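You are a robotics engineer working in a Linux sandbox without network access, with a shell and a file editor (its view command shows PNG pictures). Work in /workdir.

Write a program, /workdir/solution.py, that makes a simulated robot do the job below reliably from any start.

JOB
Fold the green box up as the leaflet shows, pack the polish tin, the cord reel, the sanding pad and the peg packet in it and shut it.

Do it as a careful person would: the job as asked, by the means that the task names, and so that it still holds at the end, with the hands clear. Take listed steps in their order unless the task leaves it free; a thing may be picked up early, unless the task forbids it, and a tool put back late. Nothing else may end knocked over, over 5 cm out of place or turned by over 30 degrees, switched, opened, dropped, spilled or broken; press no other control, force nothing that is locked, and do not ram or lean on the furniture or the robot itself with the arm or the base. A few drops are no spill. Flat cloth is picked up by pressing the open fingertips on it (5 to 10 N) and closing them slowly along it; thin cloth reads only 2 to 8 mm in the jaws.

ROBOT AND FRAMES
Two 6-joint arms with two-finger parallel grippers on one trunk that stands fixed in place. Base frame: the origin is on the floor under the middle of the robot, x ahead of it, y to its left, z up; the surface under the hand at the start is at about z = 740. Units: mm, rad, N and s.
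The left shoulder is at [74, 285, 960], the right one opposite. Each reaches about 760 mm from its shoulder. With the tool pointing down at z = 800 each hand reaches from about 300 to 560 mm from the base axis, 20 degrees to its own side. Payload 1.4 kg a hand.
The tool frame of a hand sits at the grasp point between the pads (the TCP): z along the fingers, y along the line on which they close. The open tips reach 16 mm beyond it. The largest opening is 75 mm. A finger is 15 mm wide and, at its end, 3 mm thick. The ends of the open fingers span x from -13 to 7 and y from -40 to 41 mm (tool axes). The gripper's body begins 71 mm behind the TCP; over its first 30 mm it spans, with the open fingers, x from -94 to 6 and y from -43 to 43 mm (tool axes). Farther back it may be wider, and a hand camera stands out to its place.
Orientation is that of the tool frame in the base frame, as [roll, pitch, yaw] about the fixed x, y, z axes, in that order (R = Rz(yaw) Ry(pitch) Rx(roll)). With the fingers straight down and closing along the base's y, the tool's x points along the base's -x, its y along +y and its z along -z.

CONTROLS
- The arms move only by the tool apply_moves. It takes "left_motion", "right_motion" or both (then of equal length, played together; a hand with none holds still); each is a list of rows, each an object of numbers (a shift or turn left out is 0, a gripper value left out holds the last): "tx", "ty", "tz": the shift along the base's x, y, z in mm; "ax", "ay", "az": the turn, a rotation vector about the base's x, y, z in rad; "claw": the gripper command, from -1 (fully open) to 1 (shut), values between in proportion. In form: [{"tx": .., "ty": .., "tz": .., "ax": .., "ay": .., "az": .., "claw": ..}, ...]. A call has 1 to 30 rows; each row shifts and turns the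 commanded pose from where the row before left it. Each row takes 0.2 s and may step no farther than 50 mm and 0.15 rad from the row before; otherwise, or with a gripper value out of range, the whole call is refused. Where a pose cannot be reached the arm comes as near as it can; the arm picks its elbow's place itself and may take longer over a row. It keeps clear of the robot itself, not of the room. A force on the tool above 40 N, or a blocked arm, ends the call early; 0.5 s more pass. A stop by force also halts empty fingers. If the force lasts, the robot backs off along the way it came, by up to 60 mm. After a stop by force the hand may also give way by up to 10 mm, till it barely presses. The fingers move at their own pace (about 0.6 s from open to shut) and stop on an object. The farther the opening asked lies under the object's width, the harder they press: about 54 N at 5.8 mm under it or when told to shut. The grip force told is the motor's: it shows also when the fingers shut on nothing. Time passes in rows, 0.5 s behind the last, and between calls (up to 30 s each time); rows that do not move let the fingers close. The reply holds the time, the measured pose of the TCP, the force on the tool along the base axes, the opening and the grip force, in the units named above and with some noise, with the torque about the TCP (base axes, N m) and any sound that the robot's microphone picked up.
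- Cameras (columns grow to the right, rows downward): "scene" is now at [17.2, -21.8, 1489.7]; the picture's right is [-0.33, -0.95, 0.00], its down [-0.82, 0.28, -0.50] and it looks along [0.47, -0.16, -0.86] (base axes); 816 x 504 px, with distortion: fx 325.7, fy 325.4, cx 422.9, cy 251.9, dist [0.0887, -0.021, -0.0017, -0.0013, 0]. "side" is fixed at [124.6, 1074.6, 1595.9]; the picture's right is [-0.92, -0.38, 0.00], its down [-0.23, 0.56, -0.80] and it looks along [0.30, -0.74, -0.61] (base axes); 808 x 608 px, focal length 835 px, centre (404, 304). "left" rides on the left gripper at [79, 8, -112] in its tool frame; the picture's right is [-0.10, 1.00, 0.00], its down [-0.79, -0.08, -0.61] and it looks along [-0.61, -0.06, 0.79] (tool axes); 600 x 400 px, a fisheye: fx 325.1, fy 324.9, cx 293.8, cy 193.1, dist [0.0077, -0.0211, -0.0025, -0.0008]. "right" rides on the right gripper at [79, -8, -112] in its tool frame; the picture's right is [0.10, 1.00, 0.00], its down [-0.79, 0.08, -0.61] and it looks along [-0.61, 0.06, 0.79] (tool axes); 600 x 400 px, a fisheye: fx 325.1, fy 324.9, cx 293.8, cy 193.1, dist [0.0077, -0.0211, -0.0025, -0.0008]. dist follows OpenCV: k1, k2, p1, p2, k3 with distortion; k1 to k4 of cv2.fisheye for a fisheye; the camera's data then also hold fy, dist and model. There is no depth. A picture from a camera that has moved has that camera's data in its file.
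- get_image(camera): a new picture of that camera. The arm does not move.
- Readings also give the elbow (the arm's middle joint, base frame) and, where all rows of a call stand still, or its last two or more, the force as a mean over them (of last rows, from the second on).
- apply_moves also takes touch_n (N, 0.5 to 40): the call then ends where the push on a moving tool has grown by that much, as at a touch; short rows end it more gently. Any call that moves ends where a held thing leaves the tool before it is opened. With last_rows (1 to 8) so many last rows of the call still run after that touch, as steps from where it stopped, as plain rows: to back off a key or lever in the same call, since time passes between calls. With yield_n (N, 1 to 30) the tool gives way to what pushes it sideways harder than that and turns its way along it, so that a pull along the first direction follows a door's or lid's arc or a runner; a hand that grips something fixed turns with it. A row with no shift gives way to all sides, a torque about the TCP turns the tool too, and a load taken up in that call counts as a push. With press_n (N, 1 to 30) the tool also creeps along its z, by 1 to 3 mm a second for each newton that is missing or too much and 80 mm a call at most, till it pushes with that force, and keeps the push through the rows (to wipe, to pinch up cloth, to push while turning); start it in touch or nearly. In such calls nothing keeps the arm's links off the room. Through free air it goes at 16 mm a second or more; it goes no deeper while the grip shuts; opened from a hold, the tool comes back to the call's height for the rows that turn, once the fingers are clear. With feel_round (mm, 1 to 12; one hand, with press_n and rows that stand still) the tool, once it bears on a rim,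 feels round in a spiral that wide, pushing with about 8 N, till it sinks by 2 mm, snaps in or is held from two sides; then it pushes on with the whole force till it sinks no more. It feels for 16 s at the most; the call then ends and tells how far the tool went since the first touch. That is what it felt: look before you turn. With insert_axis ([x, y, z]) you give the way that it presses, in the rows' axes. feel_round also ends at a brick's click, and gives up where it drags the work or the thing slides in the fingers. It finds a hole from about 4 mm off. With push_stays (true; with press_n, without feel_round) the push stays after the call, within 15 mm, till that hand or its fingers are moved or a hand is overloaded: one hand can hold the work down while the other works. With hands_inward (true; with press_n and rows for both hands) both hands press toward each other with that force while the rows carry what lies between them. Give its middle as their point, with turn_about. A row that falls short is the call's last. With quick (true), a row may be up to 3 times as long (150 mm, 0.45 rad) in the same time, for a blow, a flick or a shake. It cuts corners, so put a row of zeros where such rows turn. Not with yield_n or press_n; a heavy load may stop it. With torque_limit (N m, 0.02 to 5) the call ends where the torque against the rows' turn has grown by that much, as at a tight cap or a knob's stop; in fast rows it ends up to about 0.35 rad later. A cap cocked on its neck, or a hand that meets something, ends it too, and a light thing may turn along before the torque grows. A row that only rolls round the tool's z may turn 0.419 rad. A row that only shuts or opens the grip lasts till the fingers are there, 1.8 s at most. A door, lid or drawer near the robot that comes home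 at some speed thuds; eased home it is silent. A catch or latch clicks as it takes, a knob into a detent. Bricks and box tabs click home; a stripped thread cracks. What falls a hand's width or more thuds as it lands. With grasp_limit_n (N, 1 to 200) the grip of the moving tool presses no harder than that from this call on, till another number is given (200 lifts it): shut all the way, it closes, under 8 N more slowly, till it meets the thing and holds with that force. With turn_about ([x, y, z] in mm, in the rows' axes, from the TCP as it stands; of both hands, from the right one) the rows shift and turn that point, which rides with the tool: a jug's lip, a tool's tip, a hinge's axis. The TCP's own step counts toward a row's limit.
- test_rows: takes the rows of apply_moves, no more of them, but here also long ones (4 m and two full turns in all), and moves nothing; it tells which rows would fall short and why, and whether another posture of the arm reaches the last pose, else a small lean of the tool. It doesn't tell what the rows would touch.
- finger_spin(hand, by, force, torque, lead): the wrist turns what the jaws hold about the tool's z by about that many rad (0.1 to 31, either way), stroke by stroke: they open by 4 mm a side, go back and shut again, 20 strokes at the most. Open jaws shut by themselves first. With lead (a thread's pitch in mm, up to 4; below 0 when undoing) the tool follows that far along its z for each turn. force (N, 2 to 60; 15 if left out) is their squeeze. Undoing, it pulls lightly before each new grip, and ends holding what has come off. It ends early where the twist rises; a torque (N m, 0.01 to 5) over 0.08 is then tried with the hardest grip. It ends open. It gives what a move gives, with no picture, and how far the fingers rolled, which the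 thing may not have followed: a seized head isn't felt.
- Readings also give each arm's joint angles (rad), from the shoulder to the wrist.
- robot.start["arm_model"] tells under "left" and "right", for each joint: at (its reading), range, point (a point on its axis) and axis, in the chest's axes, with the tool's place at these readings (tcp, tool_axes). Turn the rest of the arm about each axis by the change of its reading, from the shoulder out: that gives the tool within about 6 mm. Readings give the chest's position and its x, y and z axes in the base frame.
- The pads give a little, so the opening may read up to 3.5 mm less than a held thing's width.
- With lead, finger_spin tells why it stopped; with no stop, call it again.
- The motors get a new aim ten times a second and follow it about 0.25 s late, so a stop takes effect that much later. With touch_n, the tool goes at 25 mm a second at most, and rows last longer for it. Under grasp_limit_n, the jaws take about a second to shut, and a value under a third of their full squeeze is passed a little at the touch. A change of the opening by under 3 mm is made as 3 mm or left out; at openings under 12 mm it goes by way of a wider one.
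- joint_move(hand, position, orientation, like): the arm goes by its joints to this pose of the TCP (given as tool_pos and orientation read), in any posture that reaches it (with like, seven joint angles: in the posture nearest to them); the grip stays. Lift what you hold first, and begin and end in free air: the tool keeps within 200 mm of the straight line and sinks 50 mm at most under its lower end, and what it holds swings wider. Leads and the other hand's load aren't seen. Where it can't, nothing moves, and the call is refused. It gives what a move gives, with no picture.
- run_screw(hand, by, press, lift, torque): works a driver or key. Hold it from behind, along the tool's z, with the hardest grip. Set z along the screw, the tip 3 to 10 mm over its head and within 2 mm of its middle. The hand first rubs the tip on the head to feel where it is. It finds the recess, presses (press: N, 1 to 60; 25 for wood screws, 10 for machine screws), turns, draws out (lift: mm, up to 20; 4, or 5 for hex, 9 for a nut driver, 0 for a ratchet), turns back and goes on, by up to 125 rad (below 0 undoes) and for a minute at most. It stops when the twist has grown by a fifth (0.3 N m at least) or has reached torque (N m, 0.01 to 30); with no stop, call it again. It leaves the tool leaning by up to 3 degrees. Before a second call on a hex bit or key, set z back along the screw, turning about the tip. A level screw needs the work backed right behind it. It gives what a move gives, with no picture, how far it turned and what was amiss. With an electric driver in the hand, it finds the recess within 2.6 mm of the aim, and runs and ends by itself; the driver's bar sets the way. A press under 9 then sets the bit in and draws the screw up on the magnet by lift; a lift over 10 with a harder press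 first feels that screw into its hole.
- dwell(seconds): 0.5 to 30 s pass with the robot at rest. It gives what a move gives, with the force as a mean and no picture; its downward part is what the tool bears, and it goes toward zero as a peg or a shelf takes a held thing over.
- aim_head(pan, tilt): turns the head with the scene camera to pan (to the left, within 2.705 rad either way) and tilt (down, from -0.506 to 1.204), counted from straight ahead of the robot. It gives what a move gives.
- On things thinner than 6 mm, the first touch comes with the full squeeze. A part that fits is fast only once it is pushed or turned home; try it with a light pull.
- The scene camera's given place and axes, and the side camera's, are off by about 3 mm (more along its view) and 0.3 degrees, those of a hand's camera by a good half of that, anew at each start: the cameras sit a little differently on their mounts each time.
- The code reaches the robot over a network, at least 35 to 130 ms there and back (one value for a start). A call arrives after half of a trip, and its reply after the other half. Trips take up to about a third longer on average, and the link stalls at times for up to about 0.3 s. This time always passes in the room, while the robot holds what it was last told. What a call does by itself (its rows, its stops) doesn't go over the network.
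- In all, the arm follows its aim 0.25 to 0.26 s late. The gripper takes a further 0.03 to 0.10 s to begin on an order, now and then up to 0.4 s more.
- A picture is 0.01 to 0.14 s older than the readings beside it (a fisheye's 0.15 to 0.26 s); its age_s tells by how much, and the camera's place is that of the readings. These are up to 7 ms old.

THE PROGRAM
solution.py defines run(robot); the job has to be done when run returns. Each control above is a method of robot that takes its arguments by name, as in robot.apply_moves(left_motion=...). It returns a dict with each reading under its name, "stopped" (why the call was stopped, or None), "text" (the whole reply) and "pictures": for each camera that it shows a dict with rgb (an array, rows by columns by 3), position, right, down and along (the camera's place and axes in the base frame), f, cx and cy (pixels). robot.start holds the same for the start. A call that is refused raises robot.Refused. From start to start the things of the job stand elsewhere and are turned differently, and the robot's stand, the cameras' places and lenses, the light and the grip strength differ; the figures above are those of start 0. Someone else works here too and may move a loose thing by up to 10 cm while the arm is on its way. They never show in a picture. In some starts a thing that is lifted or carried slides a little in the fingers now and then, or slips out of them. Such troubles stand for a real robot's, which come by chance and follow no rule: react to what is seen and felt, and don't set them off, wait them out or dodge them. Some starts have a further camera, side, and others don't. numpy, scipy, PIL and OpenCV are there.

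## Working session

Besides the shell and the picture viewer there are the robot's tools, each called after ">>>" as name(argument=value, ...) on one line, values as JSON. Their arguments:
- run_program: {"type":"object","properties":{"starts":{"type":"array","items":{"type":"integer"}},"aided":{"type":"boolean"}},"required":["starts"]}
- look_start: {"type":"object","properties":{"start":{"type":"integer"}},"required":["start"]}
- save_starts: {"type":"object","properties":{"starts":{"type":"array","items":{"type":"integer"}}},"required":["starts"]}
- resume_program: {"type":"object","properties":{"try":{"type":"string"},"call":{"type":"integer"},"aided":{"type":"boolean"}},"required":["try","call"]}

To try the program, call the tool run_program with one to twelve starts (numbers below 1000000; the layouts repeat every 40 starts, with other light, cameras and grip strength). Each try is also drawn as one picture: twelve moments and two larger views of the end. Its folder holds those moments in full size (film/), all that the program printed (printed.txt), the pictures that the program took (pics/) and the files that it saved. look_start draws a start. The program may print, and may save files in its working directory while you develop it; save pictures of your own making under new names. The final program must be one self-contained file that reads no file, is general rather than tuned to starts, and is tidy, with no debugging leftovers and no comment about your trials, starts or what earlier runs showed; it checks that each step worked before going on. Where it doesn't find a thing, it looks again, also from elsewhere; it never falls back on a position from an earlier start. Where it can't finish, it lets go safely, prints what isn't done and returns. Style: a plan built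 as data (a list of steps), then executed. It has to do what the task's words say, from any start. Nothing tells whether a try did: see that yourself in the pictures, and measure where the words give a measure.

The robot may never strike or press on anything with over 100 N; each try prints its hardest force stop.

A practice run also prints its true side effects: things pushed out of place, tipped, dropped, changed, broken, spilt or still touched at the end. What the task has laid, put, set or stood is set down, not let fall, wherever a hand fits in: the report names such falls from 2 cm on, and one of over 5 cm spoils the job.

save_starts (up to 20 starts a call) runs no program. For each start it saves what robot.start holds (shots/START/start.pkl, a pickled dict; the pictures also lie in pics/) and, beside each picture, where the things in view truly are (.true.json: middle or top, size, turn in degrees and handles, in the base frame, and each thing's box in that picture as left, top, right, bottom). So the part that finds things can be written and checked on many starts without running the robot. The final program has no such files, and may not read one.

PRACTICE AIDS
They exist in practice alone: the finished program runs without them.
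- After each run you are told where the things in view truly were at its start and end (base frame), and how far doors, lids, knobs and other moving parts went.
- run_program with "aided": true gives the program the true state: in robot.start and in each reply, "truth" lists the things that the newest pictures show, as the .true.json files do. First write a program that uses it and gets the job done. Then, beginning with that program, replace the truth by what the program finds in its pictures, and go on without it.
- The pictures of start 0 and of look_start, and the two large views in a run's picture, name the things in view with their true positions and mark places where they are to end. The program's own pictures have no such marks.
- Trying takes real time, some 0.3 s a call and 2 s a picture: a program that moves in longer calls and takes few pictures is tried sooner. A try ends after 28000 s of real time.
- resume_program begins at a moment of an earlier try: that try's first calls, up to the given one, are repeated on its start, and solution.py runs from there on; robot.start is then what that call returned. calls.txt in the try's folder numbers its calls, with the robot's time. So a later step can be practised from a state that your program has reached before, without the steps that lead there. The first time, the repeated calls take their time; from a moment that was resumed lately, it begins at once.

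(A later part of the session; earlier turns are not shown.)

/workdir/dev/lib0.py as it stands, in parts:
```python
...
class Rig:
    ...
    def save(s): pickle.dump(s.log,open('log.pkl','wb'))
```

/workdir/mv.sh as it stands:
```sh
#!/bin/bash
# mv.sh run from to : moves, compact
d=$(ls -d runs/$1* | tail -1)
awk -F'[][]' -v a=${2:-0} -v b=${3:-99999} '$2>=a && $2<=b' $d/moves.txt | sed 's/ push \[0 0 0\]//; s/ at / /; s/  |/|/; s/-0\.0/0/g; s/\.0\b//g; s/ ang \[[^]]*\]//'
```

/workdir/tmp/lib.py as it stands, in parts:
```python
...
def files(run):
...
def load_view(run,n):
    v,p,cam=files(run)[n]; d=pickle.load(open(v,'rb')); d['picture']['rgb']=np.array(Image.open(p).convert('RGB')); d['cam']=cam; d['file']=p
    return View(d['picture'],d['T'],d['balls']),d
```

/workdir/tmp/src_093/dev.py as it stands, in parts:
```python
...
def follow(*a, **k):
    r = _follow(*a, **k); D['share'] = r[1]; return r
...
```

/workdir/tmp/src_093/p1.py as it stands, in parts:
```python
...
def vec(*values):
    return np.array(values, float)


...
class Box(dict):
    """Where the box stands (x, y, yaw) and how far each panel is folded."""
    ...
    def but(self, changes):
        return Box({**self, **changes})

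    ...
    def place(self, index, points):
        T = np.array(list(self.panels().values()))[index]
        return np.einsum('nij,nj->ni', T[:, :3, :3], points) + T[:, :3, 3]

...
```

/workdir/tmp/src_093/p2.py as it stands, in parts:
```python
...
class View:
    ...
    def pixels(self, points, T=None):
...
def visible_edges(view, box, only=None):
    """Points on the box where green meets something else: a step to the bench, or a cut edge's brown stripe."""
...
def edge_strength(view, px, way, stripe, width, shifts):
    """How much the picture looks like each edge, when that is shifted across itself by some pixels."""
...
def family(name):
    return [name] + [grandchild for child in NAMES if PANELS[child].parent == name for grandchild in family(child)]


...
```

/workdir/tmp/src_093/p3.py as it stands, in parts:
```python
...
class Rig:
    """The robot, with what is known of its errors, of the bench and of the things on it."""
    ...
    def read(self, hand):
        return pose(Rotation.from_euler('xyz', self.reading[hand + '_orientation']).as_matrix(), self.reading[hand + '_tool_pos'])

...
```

```bash
cd /workdir && cat tmp/lib.py; ls runs/093_start68 runs/093_start68/pics | head -80; sed -n '/^THINGS/,$p' src/p2.py
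```

```text
import sys,pickle,glob,os,base64,zlib,numpy as np
from PIL import Image
src=''.join(open(f'src/p{i}.py').read() for i in (1,2,3,4,5,9)); exec(src)
np.set_printoptions(precision=1, suppress=True, linewidth=220, formatter={'float': lambda x: f'{x:.1f}', 'int': str})
def unplain(o):
    if isinstance(o, tuple) and len(o) == 2 and isinstance(o[0], str) and o[0].startswith('@'):
        if o[0] == '@Box': return Box(o[1])
        x = object.__new__(globals()[o[0][1:]]); vars(x).update(unplain(o[1])); return x
    if isinstance(o, dict): return {k: unplain(v) for k, v in o.items()}
    if isinstance(o, list): return [unplain(v) for v in o]
    return o
def load_rig(run,step):
    st=pickle.loads(zlib.decompress(base64.b64decode(open(glob.glob(f'runs/{run}/s{step:02d}_*.txt')[0]).read())))
    rig=object.__new__(Rig); vars(rig).update(unplain(st['rig'])); rig.reading=st['reading']; return rig
_c={}
def files(run):
    if run not in _c:
        import json
        idx={}
        for j in glob.glob(f'runs/{run}/pics/*.json'):
            if 'true' in j: continue
            idx.setdefault(j.split('_')[-1][:-5],[]).append(j[:-5]+'.png')
        out={}
        for cam,l in idx.items():
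            l.sort(key=lambda f:int(os.path.basename(f).split('_')[0])); vs=sorted(glob.glob(f'runs/{run}/v*_{cam}.pkl'))
            for v,p in zip(vs[::-1],l[::-1]): out[int(os.path.basename(v)[1:5])]=(v,p,cam)
        _c[run]=dict(sorted(out.items()))
    return _c[run]
def load_view(run,n):
    v,p,cam=files(run)[n]; d=pickle.load(open(v,'rb')); d['picture']['rgb']=np.array(Image.open(p).convert('RGB')); d['cam']=cam; d['file']=p
    return View(d['picture'],d['T'],d['balls']),d
runs/093_start68:
calls.txt
film
film.png
moves.txt
out.txt
pics
printed.txt
s00_0.txt
s01_6.txt
s02_50.txt
solution.py
v0004_scene.pkl
v0006_scene.pkl
v0008_scene.pkl
v0009_scene.pkl
v0012_left.pkl
v0015_left.pkl
v0018_left.pkl
v0021_left.pkl
v0024_left.pkl
v0027_left.pkl
v0032_right.pkl
v0035_right.pkl
v0038_right.pkl
v0041_right.pkl
v0044_right.pkl
v0047_right.pkl
v0050_scene.pkl
v0051_scene.pkl
v0055_right.pkl
v0063_scene.pkl
v0067_right.pkl
v0074_scene.pkl
v0078_right.pkl
v0084_scene.pkl
v0085_scene.pkl
v0089_right.pkl
v0095_scene.pkl
v0096_scene.pkl
v0100_right.pkl

runs/093_start68/pics:
000_left.json
000_left.png
000_right.json
000_right.png
000_scene.json
000_scene.png
000_side.json
000_side.png
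004_scene.json
004_scene.png
006_scene.json
006_scene.png
008_scene.json
008_scene.png
009_scene.json
009_scene.png
012_left.json
012_left.png
016_left.json
016_left.png
020_left.json
020_left.png
023_left.json
023_left.png
027_left.json
027_left.png
030_left.json
030_left.png
036_right.json
036_right.png
040_right.json
040_right.png
043_right.json
043_right.png
047_right.json
047_right.png
050_right.json
```

```bash
cd /workdir && cat src/p2.py
```

```text
# ---------------------------------------------------------------- pictures

def camera_pose(picture):
    u, _, v = np.linalg.svd(np.array([picture['right'], picture['down'], picture['along']]).T)
    return pose(u @ v, picture['position'])


class View:
    """A picture, the pose of its camera and the balls that cover the robot in it."""

    def __init__(self, picture, T, balls):
        self.picture, self.T, self.balls = picture, T, list(zip(at(inv(T), balls[:, :3]), balls[:, 3]))
        self.rgb = cv2.GaussianBlur(picture['rgb'].astype(np.float32), (0, 0), 0.6)
        self.excess = self.rgb[..., 1] - self.rgb[..., 0]
        self.hue = self.excess / (self.rgb[..., 1] + self.rgb[..., 0] + 20)
        self.green = ramp(self.hue, 0, 0.15)

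    @property
    def eye(self):
        return self.T[:3, 3]

    def pixels(self, points, T=None):
        p, (x, y, z) = self.picture, np.moveaxis(at(inv(self.T if T is None else T), points), -1, 0)
        d = p.get('dist', [0] * 5)
        if p.get('model') == 'fisheye':
            r = np.hypot(x, y) + 1e-9
            t = np.arctan2(r, z)
            k = t * np.polyval([d[3], d[2], d[1], d[0], 1], t * t) / r
            a, b, out = x * k, y * k, t > 1.05
        else:
            x, y = x / np.maximum(z, 1e-3), y / np.maximum(z, 1e-3)
            r2 = x * x + y * y
            k = np.polyval([d[4], d[1], d[0], 1], r2)
            a, b = x * k + 2 * d[2] * x * y + d[3] * (r2 + 2 * x * x), y * k + d[2] * (r2 + 2 * y * y) + 2 * d[3] * x * y
            out = r2 > 2.2
        return np.where(out[..., None], -1e4, np.stack([p['f'] * a + p['cx'], p.get('fy', p['f']) * b + p['cy']], -1))

    def shows(self, points):
        """Which points lie in the picture and are not behind the robot."""
        px, rays = self.pixels(points), at(inv(self.T), points)
        shown = ((px > 4) & (px < np.array(self.rgb.shape[1::-1]) - 5)).all(-1)
        far = norm(rays, axis=-1)
        for offset, radius in self.balls:
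            along = np.clip(rays @ offset / far, 0, far)
            shown &= offset @ offset - 2 * along * (rays @ offset) / far + along ** 2 > radius ** 2
        return shown

    @staticmethod
    def sample(image, px):
        return map_coordinates(image, np.moveaxis(px, -1, 0)[::-1], order=1, mode='nearest')


class Map:
    """A view spread out on a level plane: rows run along x, columns along y."""

    def __init__(self, view, x, y, z, cell):
        self.view, self.origin, self.z, self.cell = view, vec(x[0], y[0]), z, cell
        X, Y = np.meshgrid(np.arange(*x, cell), np.arange(*y, cell), indexing='ij')
        self.points = np.stack([X, Y, np.full(X.shape, TABLE + z)], -1)
        self.px = view.pixels(self.points).astype(np.float32)
        self.shown = view.shows(self.points)

    def spread(self, image):
        return cv2.remap(image, self.px[..., 0], self.px[..., 1], cv2.INTER_LINEAR)

    def cast(self, points):
        """Where points appear on the plane."""
        eye = self.view.eye
        return (eye + (points - eye) * ((TABLE + self.z - eye[2]) / (points[:, 2] - eye[2]))[:, None])[:, :2]

    def paint(self, shapes, origin=None, size=None):
        origin = self.origin if origin is None else origin
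        mask = np.zeros(self.shown.shape if size is None else (size, size), np.uint8)
        for shape in shapes:
            cells = np.round((shape[:, :2] - origin)[:, ::-1] / self.cell * 16).astype(np.int32)
            cv2.fillConvexPoly(mask, cv2.convexHull(cells), 1, shift=4)
        return mask

    def match(self, signs, shapes, middle, reach, border):
        """Slide the shapes over a map of +1 (like them) and -1 (unlike): how well they fit at each cell, -1 to 1."""
        n = int(reach / self.cell)
        inside = self.paint(shapes, middle - n * self.cell, 2 * n + 1)
        ring = cv2.dilate(inside, disc(border / self.cell)) - inside
        template = (inside / inside.sum() - ring / ring.sum()).astype(np.float32) / 2
        return cv2.filter2D(signs.astype(np.float32), -1, template, borderType=cv2.BORDER_CONSTANT)

    def peak(self, scores):
        best = np.unravel_index(scores.argmax(), scores.shape)
        return scores[best], *self.points[best][:2]


def disc(radius):
    return cv2.getStructuringElement(cv2.MORPH_ELLIPSE, (2 * int(radius) + 1,) * 2)


# ---------------------------------------------------------------- seeing the box

def visible_edges(view, box, only=None):
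    """Points on the box where green meets something else: a step to the bench, or a cut edge's brown stripe."""
    keep = np.isin(RIM_PANEL, [NAMES.index(name) for name in only or NAMES])
    index, point, normal, cut = RIM_PANEL[keep], RIM_POINT[keep], RIM_NORMAL[keep], RIM_CUT[keep]
    P = box.place(index, point)
    out, up = box.place(index, point + normal) - P, box.place(index, point + (0, 0, 1)) - P
    sight = view.eye - P
    pixel = norm(sight, axis=1)[:, None] / view.picture['f']
    face = np.sign(np.sum(up * sight, 1))[:, None]
    across = np.cross(np.cross(out, up), sight)
    across *= np.sign(np.sum(across * out, 1))[:, None] / (norm(across, axis=1)[:, None] + 1e-9)
    width = np.maximum(-2 * HALF * np.sum(face * up * across, 1), 0)[:, None] * cut[:, None]
    corner = P + face * up * HALF
    inner = box.hit(view.eye, corner - 2.5 * pixel * across)
    outer = box.hit(view.eye, corner + (width + 2.5 * pixel) * across)
    clear = (box.hit(view.eye, P) > -12) & (np.minimum(inner, outer) > -25) & view.shows(P)
    clear &= view.shows(P + 6 * pixel * across)
    step = np.isfinite(inner) & np.isinf(outer)
    stripe = np.isfinite(inner) & np.isfinite(outer) & (width[:, 0] > 0.6 * pixel[:, 0]) & (outer > 12)
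    keep = clear & (step | stripe)
    point = point + np.where(step[:, None], face * vec(0, 0, HALF), 0)
    way = view.pixels(P + across) - view.pixels(P)
    return index[keep], point[keep], (way / (norm(way, axis=1)[:, None] + 1e-9))[keep], stripe[keep], (width / pixel)[keep, 0]


def edge_strength(view, px, way, stripe, width, shifts):
    """How much the picture looks like each edge, when that is shifted across itself by some pixels."""
    def hue(offset):
        spots = px[:, None] + way[:, None] * (shifts + offset)[..., None]
        along = way[:, None, ::-1] * (1, -1)
        return np.mean([view.sample(view.hue, spots + t * along) for t in (-1, 0, 1)], 0)
    half = np.where(stripe, width / 2 + 1.5, 1.5)[:, None]
    inside, middle, outside = hue(-half), hue(0 * half), hue(half)
    beside = np.minimum(inside, outside)
    dip = (beside - middle) / np.minimum(0.04 * width, 0.15).clip(0.03)[:, None] * ramp(beside, 0.05, 0.12)
    return np.where(stripe[:, None], np.minimum(dip, 1.5), ramp(inside, 0, 0.15) - ramp(outside, 0, 0.15))


def find_edges(view, box, reach, only=None):
    """The box's edges as panel, point on it, direction across it, and the pixel where each is seen."""
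    index, point, way, stripe, width = visible_edges(view, box, only)
    px, shifts = view.pixels(box.place(index, point)), np.arange(-reach, reach + .1, .5)
    strength = edge_strength(view, px, way, stripe, width, shifts)
    best = np.argmax(strength * (1 - 0.4 * np.abs(shifts) / reach), 1)
    found = strength[np.arange(len(best)), best] > 0.35
    px = px + way * shifts[best][:, None]
    fine = np.arange(-3, 3.1, .5)
    profile = view.sample(view.excess, px[:, None] + way[:, None] * fine[:, None])
    high, low = profile[:, :2].mean(1, keepdims=True), profile[:, -2:].mean(1, keepdims=True)
    level = np.clip((profile - low) / np.maximum(high - low, 5), -.2, 1.2)
    dip = np.maximum(np.minimum(high, low) - profile, 0) + 1e-6
    px = px + way * np.where(stripe, dip @ fine / dip.sum(1), level.sum(1) / 2 - 3.25)[:, None]
    return index[found], point[found], way[found], px[found], len(found)


def settle(residuals, x, prior, scale):
    """Robust Gauss-Newton steps on residuals in pixels, with a prior round zero; also gives the information."""
    for _ in range(3):
        r = residuals(x)
        J = np.array([(residuals(x + 0.05 * e) - r) / 0.05 for e in np.eye(len(x))]).T
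        weight = 1 / (1 + (r / scale) ** 2)
        information = (J.T * weight) @ J + np.diag(prior ** -2.)
        x = x - np.linalg.solve(information, J.T @ (weight * r) + x * prior ** -2.)
    return x, information


def fit_box(views, box, spread, reaches=(6, 3, 2)):
    """Fit the values named in spread to the edges; gives the box, each value's error and the share of edges found."""
    names, x = list(spread), np.zeros(len(spread))

    def moved(x):
        return box.but({name: box[name] + d for name, d in zip(names, x)})

    for reach in reaches:
        scales = [max(1, 300 / norm(view.eye - box.frame[:3, 3])) for view in views]
        seen = [find_edges(view, moved(x), reach * k) for view, k in zip(views, scales)]

        def residuals(x):
            return np.concatenate([np.sum((view.pixels(moved(x).place(index, point)) - px) * way, 1) / k
                                   for view, k, (index, point, way, px, _) in zip(views, scales, seen)])
        x, information = settle(residuals, x, vec(*spread.values()), reach / 4)
    share = np.sum(np.abs(residuals(x)) < 1) / max(30, sum(edges[-1] for edges in seen))
    return moved(x), dict(zip(names, np.sqrt(np.diag(inv(information))))), share


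def family(name):
    return [name] + [grandchild for child in NAMES if PANELS[child].parent == name for grandchild in family(child)]


def scan_folds(views, box, ranges):
    """The box with some folds set, within their ranges, so that its edges are best borne out by the pictures."""
    def score(trial):
        total = 0
        for view in views:
            index, point, way, stripe, width = visible_edges(view, trial, family(next(iter(ranges))))
            strength = edge_strength(view, view.pixels(trial.place(index, point)), way, stripe, width, vec(-1, 0, 1))
            total += np.sum(np.clip(strength.max(1), 0, 0.8) - 0.3)
        return total

    steps = [np.arange(low, high + 1, 2.5 * len(ranges)) for low, high in ranges.values()]
    return max((box.but(dict(zip(ranges, angles))) for angles in product(*steps)), key=score)


def search_box(view, box, yaws):
    """Look for the box, folded as it is, all over the bench."""
    top = Map(view, (40, 900), (-550, 800), HALF, 4)
    signs, best = (2 * top.spread(view.green) - 1) * top.shown, (-1, box)
    for yaw in yaws:
        trial = box.but({'yaw': yaw})
        score, x, y = top.peak(top.match(signs, list(map(top.cast, trial.outlines())), vec(box['x'], box['y']), 380, 24))
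        if score > best[0]:
            best = score, trial.but({'x': x, 'y': y})
    return best


def fit_camera(view, box, rough):
    """The camera's pose from the blank's outline, its information, and the share of edges found."""
    if rough:
        grid = vec(*[(u, v, HALF) for u in range(-220, 221, 12) for v in range(-270, 421, 12)])
        points = at(box.frame, grid)
        points = points[view.shows(points)]
        inside, start = np.isfinite(box.hit(view.eye, points)) - .5, view.T

        def overlap(d):
            px = view.pixels(points, nudged(start, np.r_[0, 0, 0, d]))
            return (view.sample(view.green, px) - .5) @ inside
        best = np.zeros(3)
        for size in (14, 5):
            best = max((best + size * (vec(*d) - 2) for d in np.ndindex(5, 5, 5)), key=overlap)
        view.T = nudged(start, np.r_[0, 0, 0, best])
    start, x, lying = view.T, np.zeros(6), [name for name, T in box.panels().items() if T[2, 2] > 0.99]
    for reach in (24, 12, 6, 3):
        index, point, way, px, expected = find_edges(view, box, reach, lying)
        P = box.place(index, point)

        def residuals(x):
            return np.sum((view.pixels(P, nudged(start, x)) - px) * way, 1)
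        x, information = settle(residuals, x, np.full(6, 15.), reach / 5)
        view.T = nudged(start, x)
    return view.T, information, np.sum(np.abs(residuals(x)) < 1) / max(60, expected)


# ---------------------------------------------------------------- seeing the bench and the things

def bench_colours(view, box):
    """The colours seen in a ring round the box."""
    top = Map(view, (box['x'] - 420, box['x'] + 420), (box['y'] - 420, box['y'] + 420), 0, 8)
    covered = top.paint(map(top.cast, box.outlines()))
    ring = cv2.dilate(covered, disc(9)) > cv2.dilate(covered, disc(2))
    colours = top.spread(view.rgb)[ring & top.shown]
    return colours[(colours[:, 0] > colours[:, 2] * 1.03) & (colours[:, 0] < colours[:, 1] * 1.3)]


def tints(top, bench):
    """Lightness, redness and yellowness on a map, as logarithms of ratios to the bench's colour."""
    r, g, b = np.moveaxis(np.log((top.spread(top.view.rgb) + 6) / (bench + 6)), -1, 0).astype(np.float32)
    return g, r - g, g - b


LEAST_FIT = {'peg packet': 0.63, 'sanding pad': 0.6, 'polish tin': 0.45, 'cord reel': 0.45}


def unshaded(top, bench):
    """The tints, counted from the bare bench near each cell, since shadows change its colour."""
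    light, red, yellow = maps = tints(top, bench)
    bare = (top.shown & (light > -1) & (np.abs(red - 0.06) < 0.11) & (np.abs(yellow - 0.07) < 0.1)).astype(np.float32)

    def blur(image):
        return cv2.GaussianBlur(image, (0, 0), 25 / top.cell)
    return [tint - blur(tint * bare) / (blur(bare) + 0.03) for tint in maps]


def likeness(name, top, bench, box):
    """How much each cell of a map looks like the thing, from 0 to 1; and the same for the packet's green stripe."""
    light, red, yellow = (unshaded if name == 'peg packet' else tints)(top, bench)
    stripe = ramp(red, -0.06, -0.18) * (1 - cv2.dilate(top.paint(map(top.cast, box.outlines())), disc(2)))
    return {'cord reel': ramp(red, 0.2, 0.5),
            'polish tin': ramp(yellow, 0.05, 0.16) * ramp(red, 0.32, 0.22) * ramp(red, -0.2, -0.1),
            'sanding pad': ramp(yellow, -0.06, -0.15) * ramp(light, 0.15, -0.05) * ramp(red, -0.3, -0.2),
            'peg packet': np.maximum(ramp(yellow, -0.015, -0.06) * ramp(light, -0.25, -0.05) * ramp(red, -0.3, -0.15), stripe)}[name], stripe


def search_thing(name, top, signs, stripe):
    """The best place for a thing whose top lies in the map's plane: fit, x, y, yaw."""
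    def fit(yaw, middle, depth):
        outline = footprint(name, *middle, yaw) + (0, 0, TABLE + top.z)
        scores = top.match(signs, [top.cast(np.r_[outline, outline - (0, 0, depth)])], middle, 90, 8)
        for side in (-1, 1) if name == 'peg packet' else ():
            band = at(flat(*middle, yaw), [(x, side * y, 0) for x in (-35, 35) for y in (11.5, 17.5)])
            scores = np.maximum(scores, 0.75 * scores + 0.5 * top.match(stripe, [band], middle, 60, 8))
        return *top.peak(scores), yaw

    _, x, y, yaw = max(fit(yaw, top.points[..., :2].mean((0, 1)), 0) for yaw in range(0, 1 if is_round(name) else 180, 15))
    turns = [0] if is_round(name) else np.arange(-15, 16, 3)
    return vec(*max(fit(yaw + turn, vec(x, y), 0 if name == 'cord reel' else THINGS[name][2]) for turn in turns))


class Bench:
    """The bench's near edge, and how far each spot on it is from the big things that stand there."""

    def __init__(self, views, bench, box):
        top, other = (Map(view, (60, 900), (-700, 800), 0, 4) for view in views)
        self.origin, self.cell = top.origin, top.cell
        light, red, yellow = np.where(top.shown, tints(top, bench), tints(other, bench))
        bare = ramp(np.hypot(red, yellow), 0.075, 0.035) * ramp(light, -0.6, -0.35)
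        seen = (top.shown | other.shown) & (cv2.dilate(top.paint(map(top.cast, box.outlines())), disc(3)) == 0)
        x, y = top.points[..., 0], top.points[..., 1]

        def band(line, low, high):
            beyond = x - line[0] - line[1] * y
            return seen & (np.abs(y) < 420) & (beyond > low) & (beyond <= high)

        line = max(product(np.arange(100, box['x'] - 40, 4), np.arange(-.06, .07, .02)),
                   key=lambda line: bare[band(line, 0, 40)].sum() - 2 * bare[band(line, -24, 0)].sum())
        # The bench's front face shows as a darker strip before the edge itself.
        levels = vec(*[np.median(light[band(line, d - 2, d + 2)]) for d in range(0, 40, 4)])
        self.line = line[0] + 4 * np.argmax(levels > levels[-1] - 0.06), line[1]
        on_bench = x > self.edge(y) + 12
        self.free = self.distances(on_bench & seen & (bare < 0.4))
        self.sure = self.distances(on_bench & (seen & (bare < 0.4) | ~top.shown & ~other.shown))

    def distances(self, taken):
        """How far each cell is from the big patches among those taken."""
        taken = cv2.morphologyEx(cv2.morphologyEx(taken.astype(np.uint8), cv2.MORPH_CLOSE, disc(1)), cv2.MORPH_OPEN, disc(2))
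        fixed = cv2.morphologyEx(taken, cv2.MORPH_OPEN, disc(11))
        for _ in range(14):
            fixed = cv2.dilate(fixed, disc(1)) & taken
        outside, inside = (np.minimum(cv2.distanceTransform(mask, cv2.DIST_L2, 3), 200) for mask in (1 - fixed, fixed))
        return (outside - inside) * self.cell

    def edge(self, y):
        return self.line[0] + self.line[1] * y

    def clearance(self, points, sure=False):
        """The distance from big things; if it is to be sure, also from what the arms have hidden."""
        cells = (np.asarray(points)[..., :2] - self.origin) / self.cell
        values = map_coordinates(self.sure if sure else self.free, np.moveaxis(cells, -1, 0).reshape(2, -1), order=1, mode='nearest')
        return values.reshape(cells.shape[:-1])
```

```bash
cd /workdir && python3 - <<'E'
exec(open('tmp/lib.py').read())
f=files('093_start68')
a=Image.open(f[78][1]); b=Image.open(f[74][1])
im=Image.new('RGB',(1420,504)); im.paste(a,(0,0)); im.paste(b,(604,0)); im.save('tmp/a.png')
E
grep -n "THINGS *=" -A8 src/p1.py
```

```text
274:THINGS = {'peg packet': (70, 36, 21), 'sanding pad': (66, 42, 20), 'polish tin': (51, 51, 20), 'cord reel': (48, 48, 22)}
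275-
276-
277-def is_round(name):
278-    return THINGS[name][0] == THINGS[name][1]
279-
280-
281-def footprint(name, x, y, yaw, grow=0):
282-    length, width = np.add(THINGS[name][:2], 2 * grow) / 2
```

View /workdir/tmp/a.png

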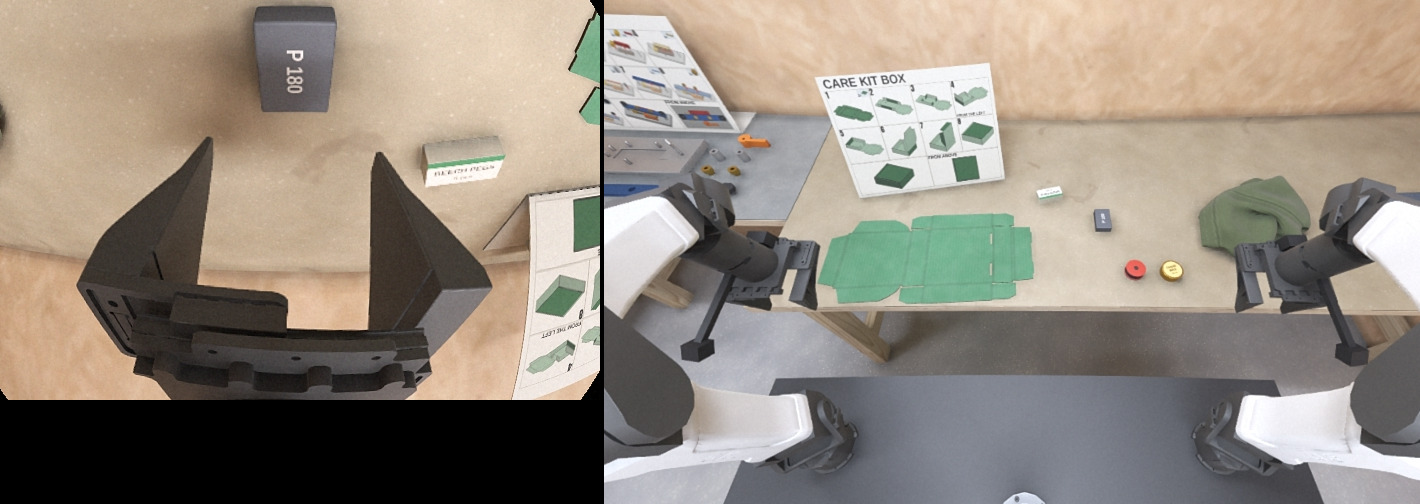

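```bash
cd /workdir && ./mv.sh 093_start59 891 922 | cut -c1-170; echo; grep -n "held thing" runs/093_start{49,65,43,5,41}/out.txt | cut -c1-120; for s in 49 65 43 5 41; do sed -n '/=== 24/,$p' runs/093_start$s/out.txt | cut -c1-130| grep -v "=== 25"; done
```

```text
[891] L 18 [0 342 42] miss [0.4 -2.7 1.8] F [0 1 1] lag 0 3 o 0 
[892] L 5 [0 256 42] miss [-0.4 3.5 -0.1] F [1 1 -1] lag 0 3 o 0 
[893] L 22 [0 81 194] miss [1.1 2.2 2.1] F [0 0 -1] lag 1 3 o 0 
[894] L 12 [0 85 104] miss [1.2 4.7 -0.6] push [0 -1 0] F [0 1 1] lag 1 2 o 60.1 
[895] L 15 [0 90 32] miss [1.9 4.2 3.1] push [0 -1 -2] F [0 2 2] lag 1 4 o 67.1 
[896] R 5 [0 -138 70] miss [1.8 -4.2 4.7] F [-3 2 -1] lag 0 7 o 30.4 
[897] R 4 [0 -128 135] miss [-0.3 -1.6 2.7] F [-1 0 -1] lag 0 3 o 30.4 
[900] L 3 [1 89 32] miss [1.8 5.8 2] push [0 -1 -2] F [2 0 1] lag 1 6 o 67.1 
[901] R 1 [0 -128 135] miss [0 -1.4 2.6] F [0 0 -1] lag 0 3 o 30.4 
[904] R 3 [0 -100 124] miss [0.1 -2.1 -1] F [-2 -1 -1] lag 0 2 o 30.4 
[905] R 13 [0 -72 70] miss [1.9 -6.6 -2.4] push [0 5 -1] F [-1 -3 2] lag 0 5 o 30.7 
[906] R 11 [0 -75 56] miss [2.8 -2.9 8.4] push [0 2 -4] F [0 0 3] lag 0 7 o 15.3 STOP
[907] L 3 [2 92 32] miss [2.8 1.3 3.6] push [0 -1 -2] F [0 1 0] lag 0 1 o 67.1 
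[908] R 4 [0 -75 56] miss [3.1 -3.2 8.6] push [0 2 -4] F [1 0 2] lag 1 7 o 15.1 
[909] R 6 [0 -104 100] miss [0.8 -0.3 2.8] F [4 0 0] lag 0 3 o 14.3 
[910] R 9 [0 -83 100] miss [-0.2 3.6 -2.7] F [3 0 0] lag 0 4 o 20.5 
[911] R 4 [0 -83 78] miss [-1.1 3.2 -7.1] F [0 -1 2] lag 1 8 o 20.5 
[912] R 4 [-1 -80 78] miss [-1.9 5.6 -7.3] F [1 -1 3] lag 1 9 o 20.5 
[913] R 12 [-1 -80 51] miss [-1.3 6.2 -29.4] push [0 0 -12] F [0 -3 25] lag 5 66 o 20.8 
[915] R 8 [0 -83 120] miss [-2.1 2.2 3.9] F [-1 0 -1] lag 0 5 o 20.5 
[916] L 5 [3 142 102] miss [1.1 0.2 3.1] F [4 -1 -2] lag 0 3 o 67.1 
[917] L 4 [3 142 110] miss [2.2 0.1 3.9] F [0 -1 -1] lag 0 4 o 67.1 
[918] L 15 [-24 391 130] miss [0 1.7 1.4] F [0 -1 0] lag 0 2 o 73.1 
[919] R 13 [-53 -308 130] miss [-0.5 -1.2 2.2] F [2 0 0] lag 0 3 o 74.9 

runs/093_start49/out.txt:118:[801]   TEXT stopped in row 1 (right hand): the held thing left the tool
runs/093_start49/out.txt:119:[802]   TEXT stopped in row 2 (right hand): the held thing left the tool
runs/093_start49/out.txt:120:[802]   TROUBLE stopped in row 2 (right hand): the held thing left the tool; the comma
runs/093_start65/out.txt:67:[491]   TEXT stopped in row 3 (right hand): the held thing left the tool
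runs/093_start65/out.txt:122:[771]   TEXT stopped in row 11 (right hand): the held thing left the tool
runs/093_start65/out.txt:123:[772]   TEXT stopped in row 3 (right hand): the held thing left the tool
runs/093_start65/out.txt:124:[772]   TROUBLE stopped in row 3 (right hand): the held thing left the tool; the comma
runs/093_start65/out.txt:125:[774]   TEXT stopped in row 6 (right hand): the held thing left the tool
runs/093_start5/out.txt:76:[509]   TEXT stopped in row 3 (right hand): the held thing left the tool
runs/093_start41/out.txt:60:[467]   TEXT stopped in row 2 (right hand): the held thing left the tool
[776] === 24 shut the lid t=1412 real=2503
[778]   raise_lid
[788]   track lr at 380,6,6 err -1.5,2.1,-0.0 WT=92(+9) BW=0(+25) nfe=90(-9) ffe=90(-11) sh=0.84
[797]   track r at 380,5,6 err -2.2,2.6,-0.5 FW=89(-4) WT=92(+8) BW=91 lid=66 nfe=90(-7) nbe=92(-6) ffe=90(-7) sh=0.73
[801]   TEXT stopped in row 1 (right hand): the held thing left the tool
[802]   TEXT stopped in row 2 (right hand): the held thing left the tool
[802]   TROUBLE stopped in row 2 (right hand): the held thing left the tool; the comma
[809]   track  at 377,4,5 err -1.1,6.7,0.7 FW=89(-8) WT=92(+12) BW=87 lid=85(-5) tuc=91(-20) nfe=90(-7) nbe=89(-5) ffe=90(-7) fbe=
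[814]   track lr at 377,4,5 err -0.3,3.0,0.4 WT=92(+8) tuc=91(-21) nfe=90(-9) nbe=89(-9) ffe=90(-9) fbe=90(-9) sh=0.80
[824]   track lr at 377,4,5 err -0.3,2.4,0.3 WT=92(+9) lid=92 tuc=87 nfe=90(-10) nbe=89(-11) ffe=90(-9) fbe=90(-10) sh=0.77
[826] END t=1534 real=2726
[747] === 24 shut the lid t=1353 real=2513
[749]   raise_lid
[759]   track lr at 402,11,0 err 0.5,1.2,0.3 WT=93(+14) BW=-0(+23) nfe=90(-9) ffe=90(-11) sh=0.78
[768]   track r at 401,10,0 err 0.9,0.1,0.6 WT=93(+12) BW=91 lid=68 nfe=90(-8) nbe=91(-8) ffe=90(-7) sh=0.74
[771]   TEXT stopped in row 11 (right hand): the held thing left the tool
[772]   TEXT stopped in row 3 (right hand): the held thing left the tool
[772]   TROUBLE stopped in row 3 (right hand): the held thing left the tool; the comma
[774]   TEXT stopped in row 6 (right hand): the held thing left the tool
[780]   track  at 400,14,0 err 0.8,1.9,0.5 FW=89(-4) WT=93(+13) BW=87 lid=88 tuc=90(-23) nfe=90(-9) nbe=89(-9) ffe=90(-9) fbe=89(+
[785]   track lr at 400,14,0 err 1.0,1.0,0.6 WT=93(+13) tuc=90(-23) nfe=90(-9) nbe=89(-12) ffe=90(-9) fbe=89(+6) fw=90(+4) sh=0.71
[794]   track lr at 400,14,0 err 1.0,-0.2,0.4 WT=93(+13) lid=92 tuc=87 nfe=90(-9) nbe=89(-13) ffe=90(-7) fbe=89(+6) fw=90(+5) sh=0
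[796] END t=1472 real=2755
[914] === 24 shut the lid t=1676 real=3089
[916]   raise_lid
[926]   track lr at 385,4,0 err -3.7,0.9,0.7 WT=90(+16) IW=89(-7) BW=0(+22) tuc=61 nfe=90(-8) ffe=90(-11) sh=0.75
[935]   track r at 385,3,0 err -3.5,2.0,0.6 WT=90(+16) IW=89(-7) BW=91 lid=68 nfe=90(-7) nbe=93(-6) ffe=90(-7) sh=0.71
[939]   track r at 385,0,0 err -3.9,1.9,0.6 WT=90(+16) IW=89(-7) lid=64 nfe=90(-7) nbe=93(-9) ffe=90(-7) sh=0.74
[956]   track lr at 384,0,0 err -3.4,1.2,-0.0 WT=90(+16) IW=89(-9) BW=87 lid=92 tuc=87 nfe=90(-9) nbe=89(-11) ffe=90(-8) fbe=90(+4
[958] END t=1781 real=3274
[765] === 24 shut the lid t=1433 real=2652
[767]   raise_lid
[777]   track lr at 387,8,0 err -4.8,-2.0,0.3 WT=92(+12) BW=0(+19) lid=-1(+6) tuc=60 nfe=90(-9) ffe=90(-11) sh=0.82
[786]   track r at 387,7,0 err -6.0,-2.4,0.5 WT=92(+10) BW=91 lid=61 nfe=90(-8) ffe=90(-7) sh=0.73
[790]   track r at 387,7,0 err -5.3,-3.4,0.4 WT=92(+10) lid=66 nfe=90(-8) nbe=92(-10) ffe=90(-7) sh=0.81
[807]   track lr at 386,4,0 err -5.7,-2.5,-0.2 WT=92(+10) BW=87 lid=92 tuc=87 nfe=90(-9) nbe=89(-11) ffe=90(-8) fbe=90(+7) sh=0.81
[809] END t=1533 real=2834
[819] === 24 shut the lid t=1499 real=2677
[821]   raise_lid
[831]   track lr at 402,4,0 err -2.2,1.6,0.1 FW=89(-4) WT=92(+11) BW=0(+22) nfe=90(-9) ffe=90(-11) sh=0.82
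[840]   track r at 402,3,0 err -2.6,3.1,0.1 FW=89(-5) WT=92(+11) BW=91 lid=71 nfe=90(-6) nbe=93(-8) ffe=90(-7) fw=100(+4) sh=0.85
[844]   track r at 402,3,0 err -3.1,2.3,0.2 FW=89(-5) WT=92(+10) lid=66 tuc=63(-5) nfe=90(-5) nbe=93(-9) ffe=90(-7) fw=100(+5) sh=
[861]   track lr at 401,5,0 err -2.1,0.2,-0.4 WT=92(+11) BW=87 lid=92 tuc=87 nfe=90(-10) nbe=89(-12) ffe=90(-8) fbe=89(+7) fw=99(+
[863] END t=1599 real=2867
```

```bash
cd /workdir && python3 - <<'E'
exec(open('tmp/lib.py').read())
for run in ('59','49','65','43','5','41'):
    r='093_start'+run; f=files(r); ns=[n for n in f if f[n][2]=='right'][-3:]
    for n in ns:
        d=pickle.load(open(f[n][0],'rb')); t=d['true']
        print(run,n,{''.join(w[0] for w in k.split()):round(v) for k,v in t.items() if k in('near side','far side','near wing','far wing','near back ear','far back ear','back wall','lid','tuck')})
f=files('093_start59')
ns=[n for n in f if n>896]; print([(n,f[n][2]) for n in ns])
im=Image.new('RGB',(1200,800))
for i,n in enumerate([n for n in ns if f[n][2]!='scene'][-3:]): im.paste(Image.open(f[n][1]),(600*(i%2),400*(i//2)))
n=[n for n in ns if f[n][2]=='scene'][1]; im.paste(Image.open(f[n][1]).crop((270,170,570,370)).resize((600,400)),(600,400))
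im.save('tmp/a.png')
E
./mv.sh 093_start41 844 858 | cut -c1-150;  ./mv.sh 093_start5 790 803 | cut -c1-150
```

```text
59 899 {'bw': 91, 'l': 70, 't': 62, 'ns': 90, 'nbe': 93, 'nw': 96, 'fs': 90, 'fbe': 94, 'fw': 100}
59 903 {'bw': 91, 'l': 64, 't': 62, 'ns': 90, 'nbe': 93, 'nw': 96, 'fs': 90, 'fbe': 94, 'fw': 100}
59 922 {'bw': 48, 'l': 48, 't': 78, 'ns': 90, 'nbe': 89, 'nw': 95, 'fs': 90, 'fbe': 89, 'fw': 99}
49 797 {'bw': 91, 'l': 66, 't': 62, 'ns': 90, 'nbe': 92, 'nw': 98, 'fs': 91, 'fbe': 92, 'fw': 95}
49 814 {'bw': 87, 'l': 85, 't': 91, 'ns': 90, 'nbe': 89, 'nw': 98, 'fs': 91, 'fbe': 90, 'fw': 95}
49 824 {'bw': 87, 'l': 92, 't': 87, 'ns': 90, 'nbe': 89, 'nw': 98, 'fs': 91, 'fbe': 90, 'fw': 95}
65 768 {'bw': 91, 'l': 68, 't': 64, 'ns': 90, 'nbe': 91, 'nw': 99, 'fs': 90, 'fbe': 92, 'fw': 91}
65 785 {'bw': 87, 'l': 88, 't': 90, 'ns': 90, 'nbe': 89, 'nw': 98, 'fs': 90, 'fbe': 89, 'fw': 90}
65 794 {'bw': 87, 'l': 92, 't': 87, 'ns': 90, 'nbe': 89, 'nw': 98, 'fs': 90, 'fbe': 89, 'fw': 90}
43 935 {'bw': 91, 'l': 68, 't': 61, 'ns': 90, 'nbe': 93, 'nw': 100, 'fs': 91, 'fbe': 93, 'fw': 101}
43 939 {'bw': 91, 'l': 64, 't': 61, 'ns': 90, 'nbe': 93, 'nw': 100, 'fs': 91, 'fbe': 93, 'fw': 101}
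43 956 {'bw': 87, 'l': 92, 't': 87, 'ns': 90, 'nbe': 89, 'nw': 99, 'fs': 91, 'fbe': 90, 'fw': 100}
5 786 {'bw': 91, 'l': 61, 't': 60, 'ns': 90, 'nbe': 92, 'nw': 95, 'fs': 91, 'fbe': 93, 'fw': 92}
5 790 {'bw': 91, 'l': 66, 't': 60, 'ns': 90, 'nbe': 92, 'nw': 95, 'fs': 91, 'fbe': 93, 'fw': 92}
5 807 {'bw': 87, 'l': 92, 't': 87, 'ns': 90, 'nbe': 89, 'nw': 94, 'fs': 91, 'fbe': 90, 'fw': 91}
41 840 {'bw': 91, 'l': 71, 't': 63, 'ns': 90, 'nbe': 93, 'nw': 99, 'fs': 90, 'fbe': 94, 'fw': 100}
41 844 {'bw': 90, 'l': 66, 't': 63, 'ns': 90, 'nbe': 93, 'nw': 99, 'fs': 90, 'fbe': 94, 'fw': 100}
41 861 {'bw': 87, 'l': 92, 't': 87, 'ns': 90, 'nbe': 89, 'nw': 99, 'fs': 90, 'fbe': 89, 'fw': 99}
[(898, 'scene'), (899, 'right'), (902, 'scene'), (903, 'right'), (920, 'scene'), (921, 'left'), (922, 'right')]
[845] R 3 [0 -101 121] miss [-1.9 1.1 1.6] F [0 -1 2] lag 0 3 o 29.9 
[846] R 13 [0 -73 70] miss [5.4 -6.7 -3.5] push [0 5 -1] F [-1 -1 2] lag 0 3 o 30.2 
[847] R 11 [0 -74 56] miss [6 -1.7 4.9] push [0 2 -4] F [0 -2 0] lag 0 8 o 16.6 
[848] R 6 [0 -104 100] miss [5.9 -0.3 3.5] F [1 1 -1] lag 0 7 o 16.6 
[849] R 9 [0 -83 100] miss [3.8 0.7 -1.4] F [-2 -1 -1] lag 0 4 o 22.6 
[850] R 4 [0 -83 78] miss [2.7 -0.6 -1.9] F [1 0 0] lag 0 4 o 22.6 
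[851] R 4 [2 -84 78] miss [3.9 -0.8 -0.9] F [-2 -1 1] lag 0 4 o 22.6 
[852] R 12 [2 -84 51] miss [6.9 1.8 3.3] push [0 0 -12] F [0 1 12] lag 1 33 o 22.6 
[854] R 8 [0 -83 120] miss [5 1.9 3.3] F [0 0 -1] lag 0 6 o 22.6 
[855] L 5 [2 141 102] miss [0 0.4 4.8] F [2 0 -1] lag 0 5 o 67.6 
[856] L 4 [2 141 110] miss [-1.8 1 5.7] F [3 0 0] lag 0 6 o 67.6 
[857] L 15 [-39 390 130] miss [-0.2 2.1 5.5] F [1 0 -1] lag 0 6 o 73.8 
[858] R 14 [-41 -310 130] miss [4.1 -2.7 1.9] F [0 0 1] lag 1 5 o 74.9 
[790] L 4 [102 250 110] miss [1.3 2.5 7.4] F [3 -1 -1] lag 0 8 o 0 
[791] L 7 [-31 391 130] miss [0 3.4 5.5] F [-1 -1 -2] lag 0 6 o 74.9 
[792] R 10 [0 151 110] miss [2.3 0.5 10.4] F [-2 -3 -2] lag 0 11 o 20 
[793] R 14 [-47 -309 130] miss [2.2 -2.5 2.2] F [-2 0 -1] lag 0 4 o 74.9 
[797] R 12 [0 152 85] miss [1.2 0.4 1.2] F [-5 -8 0] lag 0 2 o 20 
[798] R 12 [0 152 3] miss [3.2 -1.1 4] push [0 0 -15] F [2 -1 17] lag 5 107 o 20 
[801] L 5 [-116 250 95] miss [-1.3 1.8 3.1] F [3 2 1] lag 0 4 o 0 
[802] L 4 [-116 250 28] miss [0 1.9 -2.1] F [1 1 1] lag 0 3 o 0 
[803] L 7 [-86 250 31] miss [-2.4 1.5 -3] push [3 0 0] F [-3 -1 2] lag 2 20 o 0 
```

View /workdir/tmp/a.png

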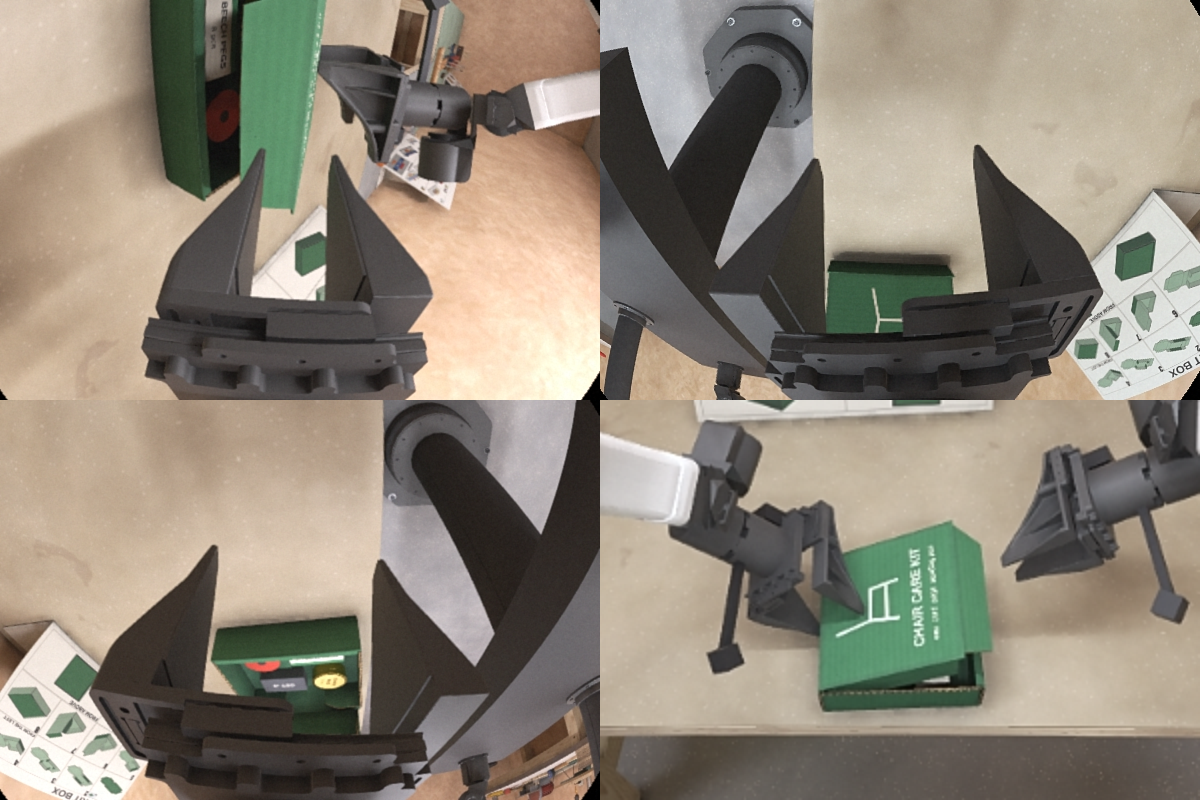

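```bash
cd /workdir && cat > tmp/sc.py <<'E'
exec(open('tmp/lib.py').read())
f=files('093_start44')
vs=[load_view('093_start44',n) for n in (302,303)]
box=Box(vs[0][1]['box']); views=[v for v,_ in vs]
print({k:round(v) for k,v in box.items() if v})
box,share=Rig.follow(views,box); print(share)
for a in range(0,101,8):
    trial=box.but({'far side':a}); out=[]
    for view in views:
        index, point, way, stripe, width = visible_edges(view, trial, family('far side'))
        s = edge_strength(view, view.pixels(trial.place(index, point)), way, stripe, width, vec(-1, 0, 1))
        out+=[len(s), round(float(np.sum(np.clip(s.max(1), 0, 0.8) - 0.3)),1)]
    print(a,out, round(Rig.follow(views,trial)[1],2))
im=Image.new('RGB',(1420,504)); im.paste(Image.open(f[303][1]),(0,0)); im.paste(Image.open(f[302][1]),(604,0)); im.save('tmp/a.png')
E
python3 tmp/sc.py
```

```text
{'x': 408, 'y': 15, 'yaw': 1, 'near side': 66}
0.6442307692307693
0 [46, 23.0, 67, -15.5] 0.62
8 [45, 19.0, 59, -10.2] 0.56
16 [44, 6.7, 58, -8.2] 0.5
24 [43, -0.4, 59, -10.4] 0.56
32 [43, -3.2, 57, -12.1] 0.58
40 [43, -2.9, 56, -14.0] 0.59
48 [42, 0.4, 56, -14.9] 0.58
56 [45, 8.9, 58, -16.0] 0.64
64 [47, 19.6, 56, -16.1] 0.67
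72 [46, 21.1, 57, -17.0] 0.65
80 [49, 22.6, 45, -9.5] 0.61
88 [51, 1.7, 44, -13.2] 0.65
96 [53, -8.6, 109, -22.6] 0.57
```

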